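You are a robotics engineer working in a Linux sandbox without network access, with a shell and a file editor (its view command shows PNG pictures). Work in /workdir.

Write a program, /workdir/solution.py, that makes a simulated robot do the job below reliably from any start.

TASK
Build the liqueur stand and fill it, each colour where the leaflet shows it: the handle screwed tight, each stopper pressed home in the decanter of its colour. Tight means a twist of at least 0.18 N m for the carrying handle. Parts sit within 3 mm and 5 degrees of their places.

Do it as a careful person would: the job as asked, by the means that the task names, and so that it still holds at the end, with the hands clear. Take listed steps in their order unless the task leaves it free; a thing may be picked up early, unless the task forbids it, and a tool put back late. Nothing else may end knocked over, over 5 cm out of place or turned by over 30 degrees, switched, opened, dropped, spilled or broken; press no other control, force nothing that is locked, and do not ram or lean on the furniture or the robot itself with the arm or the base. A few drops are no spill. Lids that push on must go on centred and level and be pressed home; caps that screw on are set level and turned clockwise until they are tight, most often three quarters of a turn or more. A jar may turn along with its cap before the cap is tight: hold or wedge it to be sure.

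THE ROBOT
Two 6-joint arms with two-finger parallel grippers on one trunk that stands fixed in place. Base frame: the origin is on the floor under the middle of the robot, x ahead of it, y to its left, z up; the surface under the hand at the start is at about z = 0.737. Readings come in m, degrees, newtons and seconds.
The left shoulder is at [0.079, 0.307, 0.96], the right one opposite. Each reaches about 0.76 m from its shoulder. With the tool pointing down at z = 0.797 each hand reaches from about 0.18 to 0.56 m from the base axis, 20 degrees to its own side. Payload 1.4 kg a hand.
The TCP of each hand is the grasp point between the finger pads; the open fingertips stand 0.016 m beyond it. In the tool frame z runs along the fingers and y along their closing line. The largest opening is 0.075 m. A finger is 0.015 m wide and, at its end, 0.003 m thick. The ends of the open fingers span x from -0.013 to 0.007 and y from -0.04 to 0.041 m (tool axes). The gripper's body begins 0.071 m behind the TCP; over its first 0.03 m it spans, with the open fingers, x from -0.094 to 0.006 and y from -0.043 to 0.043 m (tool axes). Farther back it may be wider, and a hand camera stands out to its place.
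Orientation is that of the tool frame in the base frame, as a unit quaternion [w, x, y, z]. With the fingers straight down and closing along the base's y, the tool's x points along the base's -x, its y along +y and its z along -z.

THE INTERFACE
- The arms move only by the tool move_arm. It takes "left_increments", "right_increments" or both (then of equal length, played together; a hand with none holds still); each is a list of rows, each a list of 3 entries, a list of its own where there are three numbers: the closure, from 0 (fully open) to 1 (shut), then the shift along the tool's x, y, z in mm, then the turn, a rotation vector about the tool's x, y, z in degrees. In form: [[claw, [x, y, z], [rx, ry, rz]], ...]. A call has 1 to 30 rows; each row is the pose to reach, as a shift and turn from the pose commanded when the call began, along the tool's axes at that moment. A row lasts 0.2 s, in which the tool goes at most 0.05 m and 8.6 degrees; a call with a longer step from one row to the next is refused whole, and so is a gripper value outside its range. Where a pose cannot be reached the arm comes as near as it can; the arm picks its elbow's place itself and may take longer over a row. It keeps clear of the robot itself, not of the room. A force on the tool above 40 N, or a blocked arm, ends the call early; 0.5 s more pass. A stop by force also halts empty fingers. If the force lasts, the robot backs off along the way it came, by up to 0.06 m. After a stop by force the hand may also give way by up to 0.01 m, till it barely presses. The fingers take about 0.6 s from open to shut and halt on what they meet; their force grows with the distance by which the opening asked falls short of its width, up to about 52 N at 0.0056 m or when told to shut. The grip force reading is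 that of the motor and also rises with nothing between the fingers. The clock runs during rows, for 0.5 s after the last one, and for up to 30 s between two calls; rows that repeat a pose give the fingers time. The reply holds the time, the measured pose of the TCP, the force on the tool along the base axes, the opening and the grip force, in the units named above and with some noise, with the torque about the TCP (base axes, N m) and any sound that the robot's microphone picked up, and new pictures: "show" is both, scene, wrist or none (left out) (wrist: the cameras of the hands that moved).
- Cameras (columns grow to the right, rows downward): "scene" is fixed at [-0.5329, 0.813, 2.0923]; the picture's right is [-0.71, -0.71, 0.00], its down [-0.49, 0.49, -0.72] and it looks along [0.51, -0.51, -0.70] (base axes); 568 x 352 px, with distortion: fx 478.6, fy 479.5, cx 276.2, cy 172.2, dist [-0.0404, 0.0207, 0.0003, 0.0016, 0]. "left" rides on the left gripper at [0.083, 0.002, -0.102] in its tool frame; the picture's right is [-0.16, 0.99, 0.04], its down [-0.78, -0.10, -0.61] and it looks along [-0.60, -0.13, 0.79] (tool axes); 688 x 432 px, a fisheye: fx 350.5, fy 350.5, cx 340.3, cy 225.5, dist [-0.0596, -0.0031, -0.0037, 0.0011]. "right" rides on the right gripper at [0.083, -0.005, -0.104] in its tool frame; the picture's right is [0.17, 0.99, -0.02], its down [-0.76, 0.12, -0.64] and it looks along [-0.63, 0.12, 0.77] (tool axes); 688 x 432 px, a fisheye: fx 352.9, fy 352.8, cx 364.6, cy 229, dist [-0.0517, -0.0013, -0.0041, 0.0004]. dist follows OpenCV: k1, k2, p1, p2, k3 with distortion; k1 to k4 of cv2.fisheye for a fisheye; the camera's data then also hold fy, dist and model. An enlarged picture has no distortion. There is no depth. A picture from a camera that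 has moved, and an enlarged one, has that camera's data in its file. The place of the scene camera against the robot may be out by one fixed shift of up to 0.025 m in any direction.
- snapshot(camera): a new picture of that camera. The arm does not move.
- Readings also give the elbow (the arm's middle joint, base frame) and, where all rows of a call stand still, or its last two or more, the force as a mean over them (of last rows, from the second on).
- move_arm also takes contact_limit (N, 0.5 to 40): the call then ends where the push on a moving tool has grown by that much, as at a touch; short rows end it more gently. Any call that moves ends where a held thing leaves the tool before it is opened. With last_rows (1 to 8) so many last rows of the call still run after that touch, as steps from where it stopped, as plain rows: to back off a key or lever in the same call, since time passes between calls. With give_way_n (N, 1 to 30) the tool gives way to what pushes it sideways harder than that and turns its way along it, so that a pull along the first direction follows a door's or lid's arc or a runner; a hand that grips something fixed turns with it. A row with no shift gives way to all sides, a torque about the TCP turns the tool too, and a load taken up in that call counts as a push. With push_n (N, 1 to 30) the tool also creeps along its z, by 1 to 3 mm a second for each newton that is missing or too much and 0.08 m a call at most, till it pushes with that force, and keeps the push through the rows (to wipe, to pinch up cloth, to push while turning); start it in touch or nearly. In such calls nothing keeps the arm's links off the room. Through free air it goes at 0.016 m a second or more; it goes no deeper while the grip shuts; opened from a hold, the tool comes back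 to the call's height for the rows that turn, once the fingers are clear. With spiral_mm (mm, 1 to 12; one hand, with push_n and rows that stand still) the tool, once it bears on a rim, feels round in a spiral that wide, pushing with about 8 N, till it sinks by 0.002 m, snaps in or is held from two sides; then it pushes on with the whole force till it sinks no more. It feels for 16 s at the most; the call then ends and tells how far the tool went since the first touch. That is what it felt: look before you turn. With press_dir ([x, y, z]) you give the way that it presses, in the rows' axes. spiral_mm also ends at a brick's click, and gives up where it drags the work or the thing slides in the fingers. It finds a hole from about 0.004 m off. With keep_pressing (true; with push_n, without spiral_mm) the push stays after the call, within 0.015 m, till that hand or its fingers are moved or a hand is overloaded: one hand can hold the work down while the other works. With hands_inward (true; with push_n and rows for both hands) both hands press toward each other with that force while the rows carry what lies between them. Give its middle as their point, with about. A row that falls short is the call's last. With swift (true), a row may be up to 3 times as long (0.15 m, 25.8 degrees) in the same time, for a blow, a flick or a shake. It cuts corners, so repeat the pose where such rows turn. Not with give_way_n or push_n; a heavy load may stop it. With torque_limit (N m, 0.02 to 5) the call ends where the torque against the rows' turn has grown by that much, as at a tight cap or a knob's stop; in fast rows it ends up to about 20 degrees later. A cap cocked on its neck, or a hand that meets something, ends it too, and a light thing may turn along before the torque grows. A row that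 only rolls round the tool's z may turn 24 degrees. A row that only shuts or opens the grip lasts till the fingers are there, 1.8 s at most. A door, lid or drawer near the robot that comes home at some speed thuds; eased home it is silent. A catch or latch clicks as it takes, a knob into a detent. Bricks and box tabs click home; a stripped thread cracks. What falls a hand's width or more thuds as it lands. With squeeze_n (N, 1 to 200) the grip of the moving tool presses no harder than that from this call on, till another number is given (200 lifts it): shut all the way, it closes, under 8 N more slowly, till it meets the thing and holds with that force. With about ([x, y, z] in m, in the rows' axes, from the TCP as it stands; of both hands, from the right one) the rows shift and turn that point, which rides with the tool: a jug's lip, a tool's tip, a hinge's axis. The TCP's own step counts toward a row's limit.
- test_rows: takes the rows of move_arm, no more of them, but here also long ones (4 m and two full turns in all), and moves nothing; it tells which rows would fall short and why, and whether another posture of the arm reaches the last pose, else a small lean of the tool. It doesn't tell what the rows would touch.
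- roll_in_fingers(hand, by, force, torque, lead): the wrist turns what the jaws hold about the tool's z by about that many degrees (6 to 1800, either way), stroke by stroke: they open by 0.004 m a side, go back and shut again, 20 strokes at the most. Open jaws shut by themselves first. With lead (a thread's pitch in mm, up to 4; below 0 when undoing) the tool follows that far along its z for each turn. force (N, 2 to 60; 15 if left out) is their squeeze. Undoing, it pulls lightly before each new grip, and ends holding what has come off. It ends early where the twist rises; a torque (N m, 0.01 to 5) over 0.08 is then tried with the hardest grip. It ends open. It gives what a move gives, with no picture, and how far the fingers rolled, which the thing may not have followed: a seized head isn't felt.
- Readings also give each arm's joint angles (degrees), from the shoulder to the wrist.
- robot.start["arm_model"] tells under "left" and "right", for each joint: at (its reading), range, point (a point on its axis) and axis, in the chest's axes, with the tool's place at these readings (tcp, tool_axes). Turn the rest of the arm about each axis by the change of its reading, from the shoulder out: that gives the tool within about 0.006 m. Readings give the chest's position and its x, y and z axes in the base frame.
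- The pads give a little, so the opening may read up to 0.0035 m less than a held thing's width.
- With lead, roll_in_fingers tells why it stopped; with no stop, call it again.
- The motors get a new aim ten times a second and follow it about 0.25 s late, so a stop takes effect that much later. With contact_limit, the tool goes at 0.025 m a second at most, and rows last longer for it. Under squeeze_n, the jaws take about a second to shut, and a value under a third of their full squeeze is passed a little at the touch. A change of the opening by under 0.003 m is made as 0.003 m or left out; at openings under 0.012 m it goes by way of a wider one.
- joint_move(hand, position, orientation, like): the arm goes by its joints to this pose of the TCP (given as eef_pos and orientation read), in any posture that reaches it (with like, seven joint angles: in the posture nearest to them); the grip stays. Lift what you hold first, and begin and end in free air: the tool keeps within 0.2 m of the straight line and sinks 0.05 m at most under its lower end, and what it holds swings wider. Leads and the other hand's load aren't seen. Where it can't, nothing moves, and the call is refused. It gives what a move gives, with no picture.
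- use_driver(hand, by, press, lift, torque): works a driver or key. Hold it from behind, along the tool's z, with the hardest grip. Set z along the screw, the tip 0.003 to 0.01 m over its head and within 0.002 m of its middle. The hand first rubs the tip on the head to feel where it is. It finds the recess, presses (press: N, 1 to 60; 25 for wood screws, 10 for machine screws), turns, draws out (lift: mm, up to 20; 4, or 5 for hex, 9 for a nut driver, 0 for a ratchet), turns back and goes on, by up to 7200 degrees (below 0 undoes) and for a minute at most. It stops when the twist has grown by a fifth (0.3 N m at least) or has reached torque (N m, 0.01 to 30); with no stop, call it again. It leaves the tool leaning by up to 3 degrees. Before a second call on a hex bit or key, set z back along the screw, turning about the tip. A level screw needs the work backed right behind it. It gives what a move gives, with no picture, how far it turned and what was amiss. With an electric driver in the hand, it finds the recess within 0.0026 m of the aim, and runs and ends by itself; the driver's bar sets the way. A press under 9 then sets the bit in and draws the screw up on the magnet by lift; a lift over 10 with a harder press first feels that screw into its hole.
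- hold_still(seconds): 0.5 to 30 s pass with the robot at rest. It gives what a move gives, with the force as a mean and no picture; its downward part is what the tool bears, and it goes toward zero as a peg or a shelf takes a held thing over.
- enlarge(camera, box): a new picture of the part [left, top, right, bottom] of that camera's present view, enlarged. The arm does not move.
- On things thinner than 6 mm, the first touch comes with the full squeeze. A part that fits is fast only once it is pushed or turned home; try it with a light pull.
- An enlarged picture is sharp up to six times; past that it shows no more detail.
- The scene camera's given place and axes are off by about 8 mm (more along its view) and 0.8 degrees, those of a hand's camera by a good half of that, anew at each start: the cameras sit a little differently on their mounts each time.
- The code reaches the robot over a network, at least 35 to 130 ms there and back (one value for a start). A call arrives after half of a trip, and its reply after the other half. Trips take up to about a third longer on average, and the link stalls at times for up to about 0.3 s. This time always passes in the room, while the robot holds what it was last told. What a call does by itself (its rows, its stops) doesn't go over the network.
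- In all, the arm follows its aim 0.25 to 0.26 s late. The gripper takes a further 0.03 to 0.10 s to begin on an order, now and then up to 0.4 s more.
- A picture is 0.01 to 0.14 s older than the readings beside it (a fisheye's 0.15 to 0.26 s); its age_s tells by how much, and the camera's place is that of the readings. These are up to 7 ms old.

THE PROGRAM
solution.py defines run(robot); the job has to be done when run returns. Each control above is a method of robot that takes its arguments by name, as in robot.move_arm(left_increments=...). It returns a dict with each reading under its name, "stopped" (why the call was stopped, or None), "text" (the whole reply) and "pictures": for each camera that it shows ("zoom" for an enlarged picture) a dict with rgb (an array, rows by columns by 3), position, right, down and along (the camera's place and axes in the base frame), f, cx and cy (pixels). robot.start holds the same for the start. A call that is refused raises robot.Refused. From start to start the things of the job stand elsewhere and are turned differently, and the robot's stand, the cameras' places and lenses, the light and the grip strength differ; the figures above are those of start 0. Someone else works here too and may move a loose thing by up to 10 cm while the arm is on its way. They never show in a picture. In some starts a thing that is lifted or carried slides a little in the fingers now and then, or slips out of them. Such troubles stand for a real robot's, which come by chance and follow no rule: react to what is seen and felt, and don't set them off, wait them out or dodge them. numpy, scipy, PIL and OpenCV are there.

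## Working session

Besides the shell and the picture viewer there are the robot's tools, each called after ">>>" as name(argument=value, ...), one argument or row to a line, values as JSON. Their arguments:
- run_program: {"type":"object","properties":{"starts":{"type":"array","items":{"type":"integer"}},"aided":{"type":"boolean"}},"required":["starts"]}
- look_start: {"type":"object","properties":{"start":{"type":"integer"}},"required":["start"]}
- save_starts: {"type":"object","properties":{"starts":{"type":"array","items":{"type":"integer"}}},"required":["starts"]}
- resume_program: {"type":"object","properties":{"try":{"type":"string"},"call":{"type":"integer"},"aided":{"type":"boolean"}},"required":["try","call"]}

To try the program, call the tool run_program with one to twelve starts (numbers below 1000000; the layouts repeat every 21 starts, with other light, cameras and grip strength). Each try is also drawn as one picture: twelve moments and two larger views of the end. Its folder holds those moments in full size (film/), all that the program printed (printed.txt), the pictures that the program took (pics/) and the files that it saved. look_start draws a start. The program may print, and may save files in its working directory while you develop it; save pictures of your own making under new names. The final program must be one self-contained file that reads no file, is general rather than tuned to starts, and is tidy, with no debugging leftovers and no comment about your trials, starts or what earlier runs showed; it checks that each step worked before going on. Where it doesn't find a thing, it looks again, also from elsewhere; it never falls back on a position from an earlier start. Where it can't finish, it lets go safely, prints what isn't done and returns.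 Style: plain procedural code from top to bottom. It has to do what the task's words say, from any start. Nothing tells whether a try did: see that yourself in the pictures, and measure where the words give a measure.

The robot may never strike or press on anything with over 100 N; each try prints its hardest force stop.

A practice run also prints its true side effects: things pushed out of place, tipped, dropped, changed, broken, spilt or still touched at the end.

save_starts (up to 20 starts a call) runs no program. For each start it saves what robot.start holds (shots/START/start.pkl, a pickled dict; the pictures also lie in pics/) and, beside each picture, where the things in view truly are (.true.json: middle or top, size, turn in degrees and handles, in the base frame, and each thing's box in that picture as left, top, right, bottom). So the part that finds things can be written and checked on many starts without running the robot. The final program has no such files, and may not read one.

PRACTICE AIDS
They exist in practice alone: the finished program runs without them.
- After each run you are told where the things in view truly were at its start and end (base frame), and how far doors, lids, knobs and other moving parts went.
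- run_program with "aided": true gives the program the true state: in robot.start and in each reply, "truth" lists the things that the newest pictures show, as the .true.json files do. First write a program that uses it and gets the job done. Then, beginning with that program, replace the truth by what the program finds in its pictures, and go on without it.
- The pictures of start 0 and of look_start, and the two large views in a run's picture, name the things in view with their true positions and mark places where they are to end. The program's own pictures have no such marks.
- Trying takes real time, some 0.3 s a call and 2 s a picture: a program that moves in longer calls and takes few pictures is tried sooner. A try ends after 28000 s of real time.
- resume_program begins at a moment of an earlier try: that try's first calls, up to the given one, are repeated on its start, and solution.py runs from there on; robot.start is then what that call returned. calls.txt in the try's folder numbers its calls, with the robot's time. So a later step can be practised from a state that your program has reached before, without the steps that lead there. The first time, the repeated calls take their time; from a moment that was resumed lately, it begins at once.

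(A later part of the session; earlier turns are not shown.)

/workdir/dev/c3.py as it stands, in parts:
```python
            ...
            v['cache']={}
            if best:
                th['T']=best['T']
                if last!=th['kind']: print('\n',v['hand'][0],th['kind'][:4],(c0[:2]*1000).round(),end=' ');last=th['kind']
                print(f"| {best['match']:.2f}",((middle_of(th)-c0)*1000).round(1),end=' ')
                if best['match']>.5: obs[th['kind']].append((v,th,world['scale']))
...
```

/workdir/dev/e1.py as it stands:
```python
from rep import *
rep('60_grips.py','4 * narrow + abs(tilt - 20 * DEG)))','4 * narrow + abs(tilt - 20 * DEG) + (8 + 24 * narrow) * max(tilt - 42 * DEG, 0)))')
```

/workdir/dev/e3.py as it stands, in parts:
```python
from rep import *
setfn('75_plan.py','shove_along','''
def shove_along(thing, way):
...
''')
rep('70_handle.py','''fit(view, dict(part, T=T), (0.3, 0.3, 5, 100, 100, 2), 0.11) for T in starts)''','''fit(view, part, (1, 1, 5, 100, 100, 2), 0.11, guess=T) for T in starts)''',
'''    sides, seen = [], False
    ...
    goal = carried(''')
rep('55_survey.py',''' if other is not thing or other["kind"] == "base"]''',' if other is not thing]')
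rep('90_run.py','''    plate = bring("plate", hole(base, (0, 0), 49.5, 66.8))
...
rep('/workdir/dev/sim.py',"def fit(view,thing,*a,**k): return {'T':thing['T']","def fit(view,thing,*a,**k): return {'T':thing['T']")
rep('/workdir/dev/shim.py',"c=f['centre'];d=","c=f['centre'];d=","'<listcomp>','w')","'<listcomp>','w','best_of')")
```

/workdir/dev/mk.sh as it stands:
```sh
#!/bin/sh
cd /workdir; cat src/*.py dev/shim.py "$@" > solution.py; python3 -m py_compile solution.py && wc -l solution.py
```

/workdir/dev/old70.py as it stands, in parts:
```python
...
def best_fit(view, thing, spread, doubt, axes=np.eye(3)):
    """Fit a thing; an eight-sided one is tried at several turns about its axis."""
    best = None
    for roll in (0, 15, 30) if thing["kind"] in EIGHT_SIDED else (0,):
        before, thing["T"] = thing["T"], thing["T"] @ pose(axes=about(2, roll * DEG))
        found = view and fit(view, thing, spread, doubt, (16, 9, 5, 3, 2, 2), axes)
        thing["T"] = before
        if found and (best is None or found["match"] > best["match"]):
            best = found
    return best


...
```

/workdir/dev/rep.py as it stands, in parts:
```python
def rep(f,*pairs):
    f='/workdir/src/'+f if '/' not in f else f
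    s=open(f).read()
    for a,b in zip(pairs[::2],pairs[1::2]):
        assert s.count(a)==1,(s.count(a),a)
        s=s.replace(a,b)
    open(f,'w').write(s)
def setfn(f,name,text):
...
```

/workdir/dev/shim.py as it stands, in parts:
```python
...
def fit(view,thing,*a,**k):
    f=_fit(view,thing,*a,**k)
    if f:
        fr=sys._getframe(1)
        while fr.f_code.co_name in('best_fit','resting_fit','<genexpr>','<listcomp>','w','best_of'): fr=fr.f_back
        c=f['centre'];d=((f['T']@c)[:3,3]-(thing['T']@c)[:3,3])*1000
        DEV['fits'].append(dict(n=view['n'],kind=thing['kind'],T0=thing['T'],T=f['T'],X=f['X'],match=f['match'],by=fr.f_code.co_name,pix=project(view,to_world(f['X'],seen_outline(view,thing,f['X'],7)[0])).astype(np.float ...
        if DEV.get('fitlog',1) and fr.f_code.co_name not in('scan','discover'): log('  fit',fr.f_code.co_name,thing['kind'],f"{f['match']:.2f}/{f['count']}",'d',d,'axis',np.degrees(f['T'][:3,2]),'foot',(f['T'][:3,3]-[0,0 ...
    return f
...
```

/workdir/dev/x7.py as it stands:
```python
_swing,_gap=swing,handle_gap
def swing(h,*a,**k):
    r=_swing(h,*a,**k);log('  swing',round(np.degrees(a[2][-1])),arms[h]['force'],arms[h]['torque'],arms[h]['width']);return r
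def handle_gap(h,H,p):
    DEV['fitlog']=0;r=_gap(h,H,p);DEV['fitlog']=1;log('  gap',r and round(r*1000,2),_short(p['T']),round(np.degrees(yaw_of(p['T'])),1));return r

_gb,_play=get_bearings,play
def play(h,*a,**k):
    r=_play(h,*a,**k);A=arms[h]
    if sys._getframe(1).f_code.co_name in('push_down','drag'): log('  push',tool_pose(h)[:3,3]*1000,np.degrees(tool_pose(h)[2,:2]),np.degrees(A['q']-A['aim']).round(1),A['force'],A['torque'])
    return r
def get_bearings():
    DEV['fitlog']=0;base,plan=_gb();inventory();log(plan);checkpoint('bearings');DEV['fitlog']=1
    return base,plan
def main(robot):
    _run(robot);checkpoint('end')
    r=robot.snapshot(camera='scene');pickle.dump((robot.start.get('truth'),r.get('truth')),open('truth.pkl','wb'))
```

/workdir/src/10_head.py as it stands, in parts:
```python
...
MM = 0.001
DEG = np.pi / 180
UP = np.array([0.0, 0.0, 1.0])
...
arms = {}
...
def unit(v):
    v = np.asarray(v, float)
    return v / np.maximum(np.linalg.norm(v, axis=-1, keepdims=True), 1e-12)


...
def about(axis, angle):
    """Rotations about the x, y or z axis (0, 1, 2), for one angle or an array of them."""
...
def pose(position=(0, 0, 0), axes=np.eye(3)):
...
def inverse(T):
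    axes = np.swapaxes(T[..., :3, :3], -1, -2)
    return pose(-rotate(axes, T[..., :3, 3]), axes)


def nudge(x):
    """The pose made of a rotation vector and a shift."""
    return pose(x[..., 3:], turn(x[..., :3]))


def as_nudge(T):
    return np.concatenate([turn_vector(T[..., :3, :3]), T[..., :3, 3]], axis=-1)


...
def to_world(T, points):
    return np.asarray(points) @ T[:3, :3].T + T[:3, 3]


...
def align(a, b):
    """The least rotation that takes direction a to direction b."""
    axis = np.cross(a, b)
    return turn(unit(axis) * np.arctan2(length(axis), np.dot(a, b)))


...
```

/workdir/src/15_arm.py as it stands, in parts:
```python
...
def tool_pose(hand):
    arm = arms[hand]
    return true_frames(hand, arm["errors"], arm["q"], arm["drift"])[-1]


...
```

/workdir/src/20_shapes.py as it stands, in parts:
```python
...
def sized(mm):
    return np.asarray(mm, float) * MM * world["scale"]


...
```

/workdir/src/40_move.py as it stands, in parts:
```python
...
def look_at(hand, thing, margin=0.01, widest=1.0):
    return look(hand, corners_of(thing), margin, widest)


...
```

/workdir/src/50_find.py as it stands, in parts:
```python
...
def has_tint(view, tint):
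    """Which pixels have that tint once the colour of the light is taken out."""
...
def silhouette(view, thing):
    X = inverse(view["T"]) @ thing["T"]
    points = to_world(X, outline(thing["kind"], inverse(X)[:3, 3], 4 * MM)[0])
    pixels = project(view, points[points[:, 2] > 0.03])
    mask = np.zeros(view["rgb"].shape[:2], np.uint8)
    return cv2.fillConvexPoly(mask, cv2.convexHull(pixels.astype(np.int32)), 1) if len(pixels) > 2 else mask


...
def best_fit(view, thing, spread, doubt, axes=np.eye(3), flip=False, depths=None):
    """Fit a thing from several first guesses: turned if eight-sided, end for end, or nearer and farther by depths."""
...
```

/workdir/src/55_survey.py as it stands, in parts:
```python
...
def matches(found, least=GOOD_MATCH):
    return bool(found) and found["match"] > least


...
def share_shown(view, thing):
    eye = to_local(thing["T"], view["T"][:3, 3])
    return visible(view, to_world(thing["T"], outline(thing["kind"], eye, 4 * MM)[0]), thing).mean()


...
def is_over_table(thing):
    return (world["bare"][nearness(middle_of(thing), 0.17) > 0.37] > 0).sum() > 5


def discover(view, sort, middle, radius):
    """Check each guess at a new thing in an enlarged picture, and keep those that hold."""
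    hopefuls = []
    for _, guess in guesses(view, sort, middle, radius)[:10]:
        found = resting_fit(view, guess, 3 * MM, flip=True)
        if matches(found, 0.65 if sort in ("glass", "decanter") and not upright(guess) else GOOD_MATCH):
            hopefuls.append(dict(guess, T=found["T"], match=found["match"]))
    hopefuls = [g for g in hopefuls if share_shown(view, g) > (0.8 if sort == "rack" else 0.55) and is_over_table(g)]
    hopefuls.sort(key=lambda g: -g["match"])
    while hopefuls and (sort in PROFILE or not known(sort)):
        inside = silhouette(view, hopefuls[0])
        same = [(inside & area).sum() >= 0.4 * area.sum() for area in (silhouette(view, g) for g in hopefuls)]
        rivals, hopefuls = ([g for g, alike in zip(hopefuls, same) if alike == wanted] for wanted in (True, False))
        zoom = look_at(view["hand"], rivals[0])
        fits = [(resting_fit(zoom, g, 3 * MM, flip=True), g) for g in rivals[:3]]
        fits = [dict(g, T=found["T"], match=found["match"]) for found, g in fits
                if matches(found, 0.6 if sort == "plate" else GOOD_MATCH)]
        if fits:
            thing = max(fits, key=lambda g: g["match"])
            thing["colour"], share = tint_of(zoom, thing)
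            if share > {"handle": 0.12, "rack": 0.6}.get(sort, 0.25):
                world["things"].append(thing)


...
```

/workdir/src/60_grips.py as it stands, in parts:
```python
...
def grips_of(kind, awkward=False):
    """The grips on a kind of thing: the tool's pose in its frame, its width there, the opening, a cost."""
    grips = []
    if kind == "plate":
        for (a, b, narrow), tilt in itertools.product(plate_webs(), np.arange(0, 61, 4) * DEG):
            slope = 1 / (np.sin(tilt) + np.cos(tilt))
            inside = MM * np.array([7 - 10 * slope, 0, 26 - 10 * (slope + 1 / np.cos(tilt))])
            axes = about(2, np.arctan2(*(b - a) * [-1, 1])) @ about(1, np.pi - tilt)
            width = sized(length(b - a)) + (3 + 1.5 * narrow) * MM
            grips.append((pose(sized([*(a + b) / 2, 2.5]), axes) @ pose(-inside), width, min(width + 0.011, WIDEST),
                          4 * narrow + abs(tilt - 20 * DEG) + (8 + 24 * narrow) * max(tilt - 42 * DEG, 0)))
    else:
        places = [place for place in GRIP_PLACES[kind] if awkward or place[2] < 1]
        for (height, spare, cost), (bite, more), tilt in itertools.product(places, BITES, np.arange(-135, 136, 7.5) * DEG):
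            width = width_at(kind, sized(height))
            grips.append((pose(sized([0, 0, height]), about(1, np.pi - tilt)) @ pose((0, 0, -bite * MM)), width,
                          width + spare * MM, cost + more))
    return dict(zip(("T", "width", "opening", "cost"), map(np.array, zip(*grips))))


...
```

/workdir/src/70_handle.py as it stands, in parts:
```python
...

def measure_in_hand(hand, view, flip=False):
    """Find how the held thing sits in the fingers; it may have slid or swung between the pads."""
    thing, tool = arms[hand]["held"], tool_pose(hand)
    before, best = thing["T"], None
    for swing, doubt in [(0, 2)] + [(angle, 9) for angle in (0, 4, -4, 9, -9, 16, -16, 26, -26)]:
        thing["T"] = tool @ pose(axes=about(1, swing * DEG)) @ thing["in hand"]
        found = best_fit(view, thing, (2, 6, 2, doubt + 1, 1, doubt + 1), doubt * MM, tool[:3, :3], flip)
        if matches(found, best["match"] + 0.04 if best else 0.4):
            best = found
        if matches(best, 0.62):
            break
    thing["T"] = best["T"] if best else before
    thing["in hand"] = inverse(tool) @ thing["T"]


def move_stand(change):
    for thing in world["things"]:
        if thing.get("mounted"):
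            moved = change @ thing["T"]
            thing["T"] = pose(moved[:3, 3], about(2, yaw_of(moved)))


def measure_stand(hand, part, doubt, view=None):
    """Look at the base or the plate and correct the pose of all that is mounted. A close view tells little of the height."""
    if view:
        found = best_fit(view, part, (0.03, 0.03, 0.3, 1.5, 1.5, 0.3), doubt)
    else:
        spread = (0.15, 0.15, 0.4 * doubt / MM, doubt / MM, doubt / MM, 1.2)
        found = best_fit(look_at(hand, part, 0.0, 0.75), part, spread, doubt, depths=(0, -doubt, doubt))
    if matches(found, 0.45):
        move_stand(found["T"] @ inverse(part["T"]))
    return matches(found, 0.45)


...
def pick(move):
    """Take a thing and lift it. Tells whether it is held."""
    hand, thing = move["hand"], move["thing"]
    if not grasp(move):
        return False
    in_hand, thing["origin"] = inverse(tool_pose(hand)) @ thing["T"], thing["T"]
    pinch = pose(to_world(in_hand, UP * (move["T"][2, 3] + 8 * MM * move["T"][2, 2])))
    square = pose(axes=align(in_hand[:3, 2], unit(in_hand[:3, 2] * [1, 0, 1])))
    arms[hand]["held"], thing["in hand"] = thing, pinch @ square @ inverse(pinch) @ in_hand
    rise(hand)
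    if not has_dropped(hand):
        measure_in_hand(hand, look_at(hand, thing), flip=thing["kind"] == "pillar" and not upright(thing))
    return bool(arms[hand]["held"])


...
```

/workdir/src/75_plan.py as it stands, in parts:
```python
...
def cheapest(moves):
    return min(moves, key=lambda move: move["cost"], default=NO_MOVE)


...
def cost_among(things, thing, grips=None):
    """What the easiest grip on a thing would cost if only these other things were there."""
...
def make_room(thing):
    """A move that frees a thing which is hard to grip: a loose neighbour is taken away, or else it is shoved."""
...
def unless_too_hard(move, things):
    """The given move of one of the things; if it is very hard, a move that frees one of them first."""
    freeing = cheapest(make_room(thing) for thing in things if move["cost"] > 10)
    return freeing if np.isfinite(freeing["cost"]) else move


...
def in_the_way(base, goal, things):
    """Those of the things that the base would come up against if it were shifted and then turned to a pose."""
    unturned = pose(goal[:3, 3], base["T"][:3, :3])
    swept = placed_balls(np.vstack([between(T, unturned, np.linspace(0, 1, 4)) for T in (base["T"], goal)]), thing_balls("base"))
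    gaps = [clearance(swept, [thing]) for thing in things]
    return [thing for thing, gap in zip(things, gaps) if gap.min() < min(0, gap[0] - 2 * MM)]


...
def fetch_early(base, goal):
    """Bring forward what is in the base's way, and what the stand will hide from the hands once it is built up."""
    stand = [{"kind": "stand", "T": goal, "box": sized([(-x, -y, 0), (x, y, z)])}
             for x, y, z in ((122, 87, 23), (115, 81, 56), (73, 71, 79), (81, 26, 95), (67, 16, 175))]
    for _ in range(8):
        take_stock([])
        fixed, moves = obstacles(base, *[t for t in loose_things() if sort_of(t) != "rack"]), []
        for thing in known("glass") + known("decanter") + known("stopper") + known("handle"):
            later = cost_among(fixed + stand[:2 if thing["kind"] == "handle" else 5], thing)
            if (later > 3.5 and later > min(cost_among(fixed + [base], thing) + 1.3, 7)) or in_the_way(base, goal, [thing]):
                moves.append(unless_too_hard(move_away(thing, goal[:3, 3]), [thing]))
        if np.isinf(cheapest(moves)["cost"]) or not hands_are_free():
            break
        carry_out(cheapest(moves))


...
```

View /workdir/v/a.png

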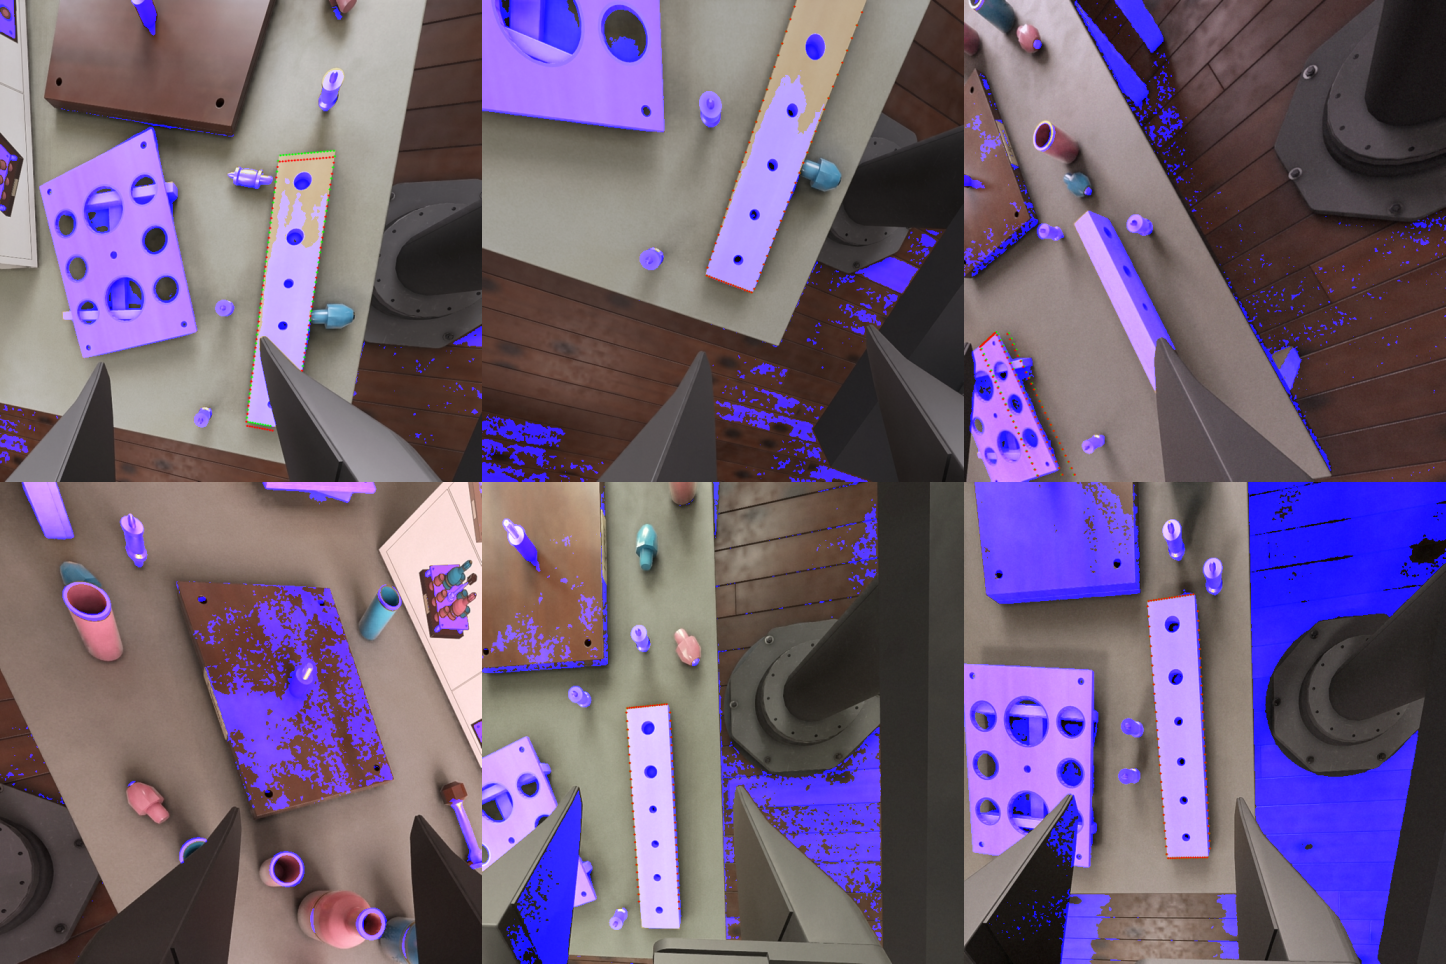

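```bash
cd /workdir/dev; python3 - <<'E'
from rep import *
rep('55_survey.py','''def discover(view, sort, middle, radius):''','''def stands_out(view, thing):
    """Whether next to no wood shows round a thing, as it would round a strip of the plate or of the floor."""
    near, far = (cv2.dilate(silhouette(view, thing), np.ones((size, size), np.uint8)) for size in (5, 17))
    return (has_tint(view, "wood") & (far - near)).sum() < 0.12 * (far - near).sum()


def discover(view, sort, middle, radius):''',
'''if share_shown(view, g) > (0.8 if sort == "rack" else 0.55) and is_over_table(g)]''','''if share_shown(view, g) > 0.55 and is_over_table(g) and (sort != "rack" or stands_out(view, g))]''',
'''"rack": 0.6}''','''"rack": 0.4}''')
rep('75_plan.py','''            if (later > 3.5 and later > min(cost_among(fixed + [base], thing) + 1.3, 7)) or in_the_way(base, goal, [thing]):''',
'''            if (later > 3.5 and later > min(cost_among(fixed + [base], thing) + 1.3, 5)) or in_the_way(base, goal, [thing]):''',
'''    freeing = cheapest(make_room(thing) for thing in things if move["cost"] > 10)
    return freeing if np.isfinite(freeing["cost"]) else move
''','''    return cheapest([move] + [make_room(thing) for thing in things if move["cost"] > 10])
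''')
rep('70_handle.py','''def measure_in_hand(hand, view, flip=False):''','''def squared(in_hand, slack=0.0):
    """A thing's pose in the hand, turned about the pinch until its axis is within slack of lying flat on the pads."""
    axis, foot = in_hand[:3, 2], in_hand[:3, 3]
    pinch = pose(foot + axis * (axis @ (UP * 8 * MM - foot)))
    flat = unit(np.array([axis[0], np.clip(axis[1], -slack, slack), axis[2]]))
    return pinch @ pose(axes=align(axis, flat)) @ inverse(pinch) @ in_hand


def measure_in_hand(hand, view, flip=False):''',
'''    before, best = thing["T"], None
    for swing''','''    best = None
    for swing''',
'''    thing["T"] = best["T"] if best else before
    thing["in hand"] = inverse(tool) @ thing["T"]
''','''    if best:
        thing["in hand"] = squared(inverse(tool) @ best["T"], 3 * DEG)
    thing["T"] = tool @ thing["in hand"]
''',
'''    in_hand, thing["origin"] = inverse(tool_pose(hand)) @ thing["T"], thing["T"]
    pinch = pose(to_world(in_hand, UP * (move["T"][2, 3] + 8 * MM * move["T"][2, 2])))
    square = pose(axes=align(in_hand[:3, 2], unit(in_hand[:3, 2] * [1, 0, 1])))
    arms[hand]["held"], thing["in hand"] = thing, pinch @ square @ inverse(pinch) @ in_hand
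''','''    arms[hand]["held"], thing["origin"] = thing, thing["T"]
    thing["in hand"] = squared(inverse(tool_pose(hand)) @ thing["T"])
''')
setfn('70_handle.py','measure_stand','''
def close_fit(view, part, doubt):
    """Fit the base or the plate to a close picture of a bit of it; what that tells little of, such as the height, stays."""
    found = best_fit(view, part, (0.15, 0.15, 0.3, 2, 2, 1.5), doubt)
    if found:
        before, info = part["T"] @ found["centre"], found["info"] * (60 / view["f"]) ** 2
        stiffness = np.diag((np.array([0.02, 0.02, 0.3, 1.3, 1.3, 0.8]) * np.repeat([DEG, MM], 3)) ** -2)
        step = np.linalg.solve(info + stiffness, info @ as_nudge(inverse(before) @ found["T"] @ found["centre"]))
        found["T"] = before @ nudge(step) @ inverse(found["centre"])
    return found


def measure_stand(hand, part, doubt, view=None):
    """Look at the base or the plate, or use a close picture of it, and correct the pose of all that is mounted."""
    if view:
        found = close_fit(view, part, doubt)
    else:
        spread = (0.15, 0.15, 0.4 * doubt / MM, doubt / MM, doubt / MM, 1.2)
        found = best_fit(look_at(hand, part, 0.0, 0.75), part, spread, doubt, depths=(0, -doubt, doubt))
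    if matches(found, 0.45):
        move_stand(found["T"] @ inverse(part["T"]))
    return matches(found, 0.45)
''')
rep('60_grips.py','''            grips.append((pose(sized([0, 0, height]), about(1, np.pi - tilt)) @ pose((0, 0, -bite * MM)), width,
                          width + spare * MM, cost + more))''','''            # Seen end on by the hand's camera, a part doesn't show how it sits in the fingers.
            end_on = np.exp(-((tilt + 39 * DEG) / (18 * DEG)) ** 2)
            grips.append((pose(sized([0, 0, height]), about(1, np.pi - tilt)) @ pose((0, 0, -bite * MM)), width,
                          width + spare * MM, cost + more + end_on))''')
rep('/workdir/dev/shim.py',"in('best_fit',","in('best_fit','close_fit',")
E
grep -n "end_on\|def nudge" -A2 ../src/*.py | head -20; cat ../src/80_fasten.py; cat sim.py
```

```text
../src/10_head.py:79:def nudge(x):
../src/10_head.py-80-    """The pose made of a rotation vector and a shift."""
../src/10_head.py-81-    return pose(x[..., 3:], turn(x[..., :3]))
--
../src/60_grips.py:44:            end_on = np.exp(-((tilt + 39 * DEG) / (18 * DEG)) ** 2)
../src/60_grips.py-45-            grips.append((pose(sized([0, 0, height]), about(1, np.pi - tilt)) @ pose((0, 0, -bite * MM)), width,
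../src/60_grips.py:46:                          width + spare * MM, cost + more + end_on))
../src/60_grips.py-47-    return dict(zip(("T", "width", "opening", "cost"), map(np.array, zip(*grips))))
../src/60_grips.py-48-
# ---------------------------------------------------------------- screwing the handle tight

KNOB_HEIGHT = 104
KNOB_OPENING = 0.046
TIGHT_TORQUE = 0.36
LAST_TURN = 15 * DEG


def best_stroke(handle):
    """The hand, its first pose and its clockwise angle for the easiest long turn of the knob."""
    grips, step, best = plain_grips("handle"), 7.5 * DEG, (np.inf, None, None, 0)
    for hand, grip in itertools.product(SIDE, grips["T"][grips["cost"] < 0.29]):
        tools = pose(handle["T"][:3, 3], about(2, -step * np.arange(48))) @ grip
        cost = np.tile(rate_tools(hand, tools, np.full(48, KNOB_OPENING), handle, handle["T"], 0.035), 2)
        for first, count in itertools.product(range(48), range(5, 25)):
            total = cost[first:first + count + 1].max() + 36 / (count - 2)
            if total < best[0]:
                best = (total, hand, tools[first], count * step - LAST_TURN)
    return best[1:]


def swing(hand, start, knob, angles, **options):
    """Take the tool clockwise round the upright through the knob, from pose start through the angles."""
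    return play(hand, joints_for(hand, pose(knob, about(2, -angles)) @ pose(-knob) @ start), **options)


def handle_gap(hand, handle, plate):
    """How far the handle's foot is above the plate, or None if the handle isn't seen on its stud."""
    for doubt in (2.5, 4.5, 8):
        measure_host(hand, plate)
        found = best_fit(look_at(hand, handle), handle, (1, 1, 15, 0.7 * doubt, 0.7 * doubt, 3), doubt * MM)
        if matches(found, 0.4):
            handle["T"] = found["T"]
            return handle["T"][2, 3] - plate["T"][2, 3] - height_of("plate")
    return None


def tighten(hand, knob, idle):
    """Turn on in small steps until the twist shows that the handle is tight. Returns the greatest twist."""
    start, twist = tool_at(hand, arms[hand]["aim"]), 0.0
    for angle in np.linspace(0, LAST_TURN, 7)[1:]:
        if twist < TIGHT_TORQUE:
            swing(hand, start, knob, np.array([angle - DEG, angle, angle]))
            twist = max(twist, arms[hand]["torque"][2] - idle)
    return twist


def screw_in(handle, plate):
    """Turn the handle down its stud, stroke by stroke. Tells whether it ended tight."""
    hand, tool, span = best_stroke(handle)
    if not hand:
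        return False
    arm, idle, tight = arms[hand], [], False
    park(OTHER[hand])
    arm["opening"] = KNOB_OPENING
    pinch = to_local(tool, handle["T"][:3, 3] + UP * sized(KNOB_HEIGHT))
    if not travel(hand, joints_for(hand, shifted(tool, UP * 0.035))):
        return False
    for _ in range(int(2700 * DEG / span)):
        gap = handle_gap(hand, handle, plate)
        if gap is None or (tight and gap < 1.5 * MM):
            break
        knob = np.append(plate["T"][:2, 3], handle["T"][2, 3] + sized(KNOB_HEIGHT))
        tool = shifted(tool, knob - to_world(tool, pinch))
        if not settle(hand, tool):
            break
        play(hand, [arm["aim"]] * 3, [0.036, 0.03, 0])
        pressed, angles = shifted(tool, -UP * 3 * MM), np.linspace(0, span, int(span / (4 * DEG)) + 2)
        stopped = swing(hand, pressed, knob, angles[1:], torque_limit=0.22)
        if stopped:
            tight = tighten(hand, knob, np.median(idle or [0.05])) > 0.24
        else:
            idle.append(arm["torque"][2])
        set_fingers(hand, KNOB_OPENING, 2)
        turned = -turn_vector(tool_at(hand, arm["aim"])[:3, :3] @ tool[:3, :3].T)[2]
        swing(hand, tool, knob, np.linspace(turned, 0, int(abs(turned) / (7 * DEG)) + 2))
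    rise(hand)
    if gap is None:
        sits_in(hand, handle, handle["place"])
    return tight and gap is not None and gap < 1.5 * MM


def fasten_handle(stud):
    """Set the handle on its stud and screw it tight, fetching it again if it falls off. Tells whether that worked."""
    handle = None
    for _ in range(3):
        handle = handle if is_known(handle) else bring("handle", stud)
        if not handle or screw_in(handle, stud["host"]):
            return bool(handle)
    return False


# ---------------------------------------------------------------- pressing a stopper home

FIRM_PUSH = 31


def pressing_grip(stopper):
    """The grip on a stopper from which a push straight down bends the wrist least."""
    grips, moves = grips_of("stopper"), []
    for hand in SIDE:
        cost, tools = rate_grips(hand, stopper, stopper["T"], grips)
        q = joints_for(hand, tools)
        aims = pushing_down(q, FIRM_PUSH)
        cost += grips["cost"] + 5 * length(aims - q) + 20 * np.maximum(2 * DEG - leeway(aims), 0)
        i = np.argmin(cost)
        moves.append(dict(some_grips(grips, i), cost=cost[i], hand=hand, thing=stopper, tool=tools[i]))
    return cheapest(moves)


def push_down(hand):
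    """Push down ever harder with what the hand grips. Tells whether it snapped in or bore a firm push."""
    arm, snaps = arms[hand], world["snaps"]
    start, home = arm["aim"], False
    for force in range(4, 50, 3):
        aim = pushing_down(start, force)
        if home or leeway(aim) < 0 or play(hand, np.linspace(arm["aim"], aim, 3)[1:]):
            break
        home = world["snaps"] > snaps or arm["force"][2] > FIRM_PUSH
    play(hand, paced(np.linspace(arm["aim"], start, 20), 0.4))
    return home


def press_home(neck):
    """Put its stopper into a decanter's neck, take it anew from above and press it home. Tells whether that worked."""
    stopper, home = None, False
    for _ in range(5):
        if not is_known(stopper):
            stopper, home = bring("stopper", neck), False
        move = pressing_grip(stopper) if stopper else NO_MOVE
        if np.isinf(move["cost"]):
            break
        if grasp(move):
            home = push_down(move["hand"])
            set_fingers(move["hand"], move["opening"], 2)
            rise(move["hand"])
        if sits_in(move["hand"], stopper, neck) and home:
            return True
        world["failures"].append((move["hand"], move["tool"]))
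    return False


# logic-only dry run from a 'bearings' checkpoint: perception is faked, motion is ideal
import sys,glob,os,re,pickle
args=sys.argv[1:]
src=open('/workdir/solution.py').read();os.makedirs('/tmp/sim%d'%os.getpid(),exist_ok=True);os.chdir('/tmp/sim%d'%os.getpid())
exec(compile(src,'/workdir/solution.py','exec'))
class Fake:
    class Refused(Exception): pass
    def __init__(s): s.start={};s.clock=0;s.turn=0
    def snapshot(s,**k): return {}
    def init(s): s.T={h:SHOULDER[h]@link_frames(arms[h]['aim'])[-1] for h in SIDE};s.w={h:.075 for h in SIDE}
    def reply(s,stop=None):
        r={'stopped':stop,'clock':s.clock,'text':'snap'*(np.random.rand()<.2)}
        for h in SIDE:
            q=Rotation.from_matrix(s.T[h][:3,:3]).as_quat()
            r.update({h+'_eef_pos':s.T[h][:3,3],h+'_orientation':np.roll(q,1),h+'_gripper_width':s.w[h] or DEV.get('w',0),h+'_wrist_force':[0,0,0],h+'_torque':[0,0,.45*(s.turn>1300)]})
        return r
    def move_arm(s,left_increments=None,right_increments=None,**k):
        stop=None
        for h,rows in(('left',left_increments),('right',right_increments)):
            if rows:
                A=nudge(np.array([[0]*6]+[list(np.array(r[2])*DEG)+list(np.array(r[1])*MM) for r in rows]));d=as_nudge(inverse(A[:-1])@A[1:])
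                assert length(d[:,:3]).max()<8.6*DEG and length(d[:,3:]).max()<.05 and len(rows)<31,d
                lw=leeway(solve_joints(inverse(SHOULDER[h])@s.T[h]@A[1:])).min()
                if lw<-.3*DEG: print('  LIMIT',round(lw/DEG,1),[f.name for f in traceback.extract_stack() if f.name not in('w','f','<module>','run','main','play','move_arm')])
                s.T[h]=s.T[h]@A[-1];s.w[h]=.075*(1-rows[-1][0]);s.clock+=.6+.2*len(rows)
                if 'torque_limit' in k:
                    s.turn+=length(d[:,:3]).sum()/DEG;stop='torque' if s.turn>1300 else None
                    known('handle')[0]['T'][2,3]=known('plate')[0]['T'][2,3]+height_of('plate')+.004*(s.turn<1300)
        return s.reply(stop)
def look(hand,*a,**k): return place_view({'hand':hand,'q':arms[hand]['q'],'drift':arms[hand]['drift'],'width':.02,'f':500})
def fit(view,thing,*a,**k): return {'T':thing['T'],'X':inverse(view['T'])@thing['T'],'match':.9,'count':100}
def scan(*a,**k): pass
def find_stand_again(h): b=known('base')[0]['T'];print('SLID',(b[:2,3]*1000).round(),round(yaw_of(b)/DEG),end=' | ')
def checkpoint(n): pass
_co,_gr=carry_out,grasp
def carry_out(m):
    k=m['to']['host']['kind'] if 'to' in m else '';r=_co(m);print(m['thing']['kind'][:3]+('>t' if k=='table' else ''),round(m['cost'],1),end=' | ' if r else ' FAIL| ',flush=True);return r
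def grasp(m):
    DEV['w']=m['width']-.002;return _gr(m)
def shove(m): m['thing']['T']=shifted(m['thing']['T'],m['push']*.85);print('SHOVE',m['hand'],m['push']*1000,m['tool'][:3,2],m['tool'][:3,1],end=' ');rise(m['hand'])
def wake_up(r): pass
for r in args:
    d='/workdir/runs/'+r.replace('_','_start');n=re.search(r'CHECKPOINT bearings (\d+)',open(d+'/log.txt').read())[1]
    F=Fake()
    def get_bearings():
        restore(Spy(F),f'{d}/ck_{n}.pkl');F.init();world['views']=[];known('base')[0].pop('left at',0);known('rest')[0]['T'][:3,:3]=about(2,yaw_of(known('plate')[0]['T']))
        return known('base')[0],known('leaflet')[0].get('plan') or dict(zip(BACK_ROW+FRONT_ROW+MIDDLE_ROW,['pink']*3+['blue']*4+['pink']))
    t=time.time();print(r,end=' ');run(F);print('clock',round(F.clock),'cpu',round(time.time()-t),os.getcwd())
```

```bash
cd /workdir/dev; sed -i "s/'match':.9,'count':100}/'match':.9,'count':100,'info':np.eye(6),'centre':np.eye(4)}/" sim.py; ./mk.sh dev/x7.py; (OMP_NUM_THREADS=1 timeout 560 python3 sim.py 031_226 030_205 029_184 031_204 031_193 | grep -v LIMIT > /tmp/s1.txt &  OMP_NUM_THREADS=1 timeout 560 python3 sim.py 031_208 031_203 031_199 031_206 031_174 | grep -v LIMIT > /tmp/s2.txt; wait); cat /tmp/s1.txt /tmp/s2.txt
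```

```text
2533 solution.py
gla 1.2 | gla 1.2 | gla 0.8 | gla 0.8 | dec 0.6 | dec 0.7 | sto 1.7 | sto 1.7 | The stand is built and filled.
clock 853 cpu 84 /tmp/sim11375
030_205 dec>t 0.3 | sto>t 0.6 | SHOVE left [-29.   -50.23   0.  ] [ 0.71 -0.43 -0.56] [0.7  0.28 0.66] sto 16.0 FAIL| sto>t 5.0 | pil 1.3 | pil 1.1 | pil 0.9 | pil 0.8 | SLID [517. -75.] 92 | pla 0.9 | SLID [517. -74.] 111 | han 1.4 | gla>t 3.6 | gla 1.5 | gla 1.1 | gla 1.4 | gla 1.2 | gla 0.8 | gla 0.8 | dec 0.6 | dec 0.7 | sto 2.0 | sto 1.6 | The stand is built and filled.
clock 850 cpu 94 /tmp/sim11375
SHOVE right [-29.    50.23   0.  ] [ 0.69  0.42 -0.59] [-0.7   0.18 -0.69] sto 16.9 FAIL| pil 1.3 | pil 1.1 | pil 0.9 | pil 0.8 | SLID [518. -76.] 92 | pla 0.9 | SLID [518. -76.] 111 | han 1.7 | gla 1.5 | gla 0.8 | gla 1.5 | gla 1.6 | gla 1.1 | gla 1.2 | dec 0.6 | dec 0.7 | sto 1.7 | sto>t 5.6 | sto 1.3 | The stand is built and filled.
clock 864 cpu 214 /tmp/sim11375
031_204 gla>t 0.3 | gla>t 0.3 | SLID [502. -96.] -89 | pil 1.3 | pil 1.4 | pil 0.9 | pil 1.4 | pla 1.0 | SLID [502. -96.] -116 | han 2.2 | gla 1.2 | gla 0.8 | gla 1.0 | gla 1.6 | gla 1.2 | gla 0.9 | dec 0.5 | dec 0.9 | sto 2.8 | sto 1.8 | The stand is built and filled.
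clock 782 cpu 44 /tmp/sim11375
gla 1.2 | gla 2.8 | gla 1.0 | gla 1.5 | gla 1.6 | gla 1.1 | dec 1.3 | dec 0.5 | sto 2.0 | sto 2.2 | The stand is built and filled.
clock 735 cpu 25 /tmp/sim11375
031_208 pil 1.4 | pil 1.2 | pil 0.8 | pil>t 4.3 | pil 1.9 | pla>t 2.9 | pla 1.3 | han>t 4.0 | han 1.3 | gla 1.5 | gla 1.4 | gla 0.9 | gla 1.0 | gla 1.0 | gla 0.8 | dec 1.2 | dec 0.6 | sto 1.8 | sto>t 3.6 | sto 1.8 | The stand is built and filled.
clock 719 cpu 18 /tmp/sim11376
031_203 pil 1.3 | pil 1.1 | pil 0.8 | pil>t 5.8 | pil 2.1 | pla 6.2 | han 1.3 | gla 1.2 | gla 1.2 | gla 0.8 | gla 1.0 | gla 0.9 | gla 0.7 | dec 1.0 | dec 0.4 | sto 2.0 | sto>t 4.1 | sto 1.6 | The stand is built and filled.
clock 702 cpu 17 /tmp/sim11376
031_199 dec>t 0.3 | SLID [ 512. -153.] -91 | pil 1.3 | pil 1.3 | pil 0.9 | pil 1.0 | pla 4.7 | SLID [ 512. -153.] -117 | han 1.8 | gla 1.2 | gla 1.1 | gla 0.9 | gla 1.4 | gla 1.3 | gla 0.7 | dec 0.4 | dec 0.6 | sto 1.5 | sto 1.4 | The stand is built and filled.
clock 748 cpu 32 /tmp/sim11376
sto 3.1 | The stand is built and filled.
clock 775 cpu 28 /tmp/sim11376
031_174 SLID [502. -63.] -96 | pil 1.3 | pil 1.2 | pil 0.8 | pil 0.8 | pla 0.7 | SLID [502. -63.] -69 | han 1.2 | gla>t 3.1 | gla 1.5 | gla 1.1 | gla 1.4 | gla 0.9 | gla 0.8 | gla 1.0 | dec 1.1 | dec 0.6 | sto 1.7 | sto 2.7 | The stand is built and filled.
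clock 753 cpu 25 /tmp/sim11376
```

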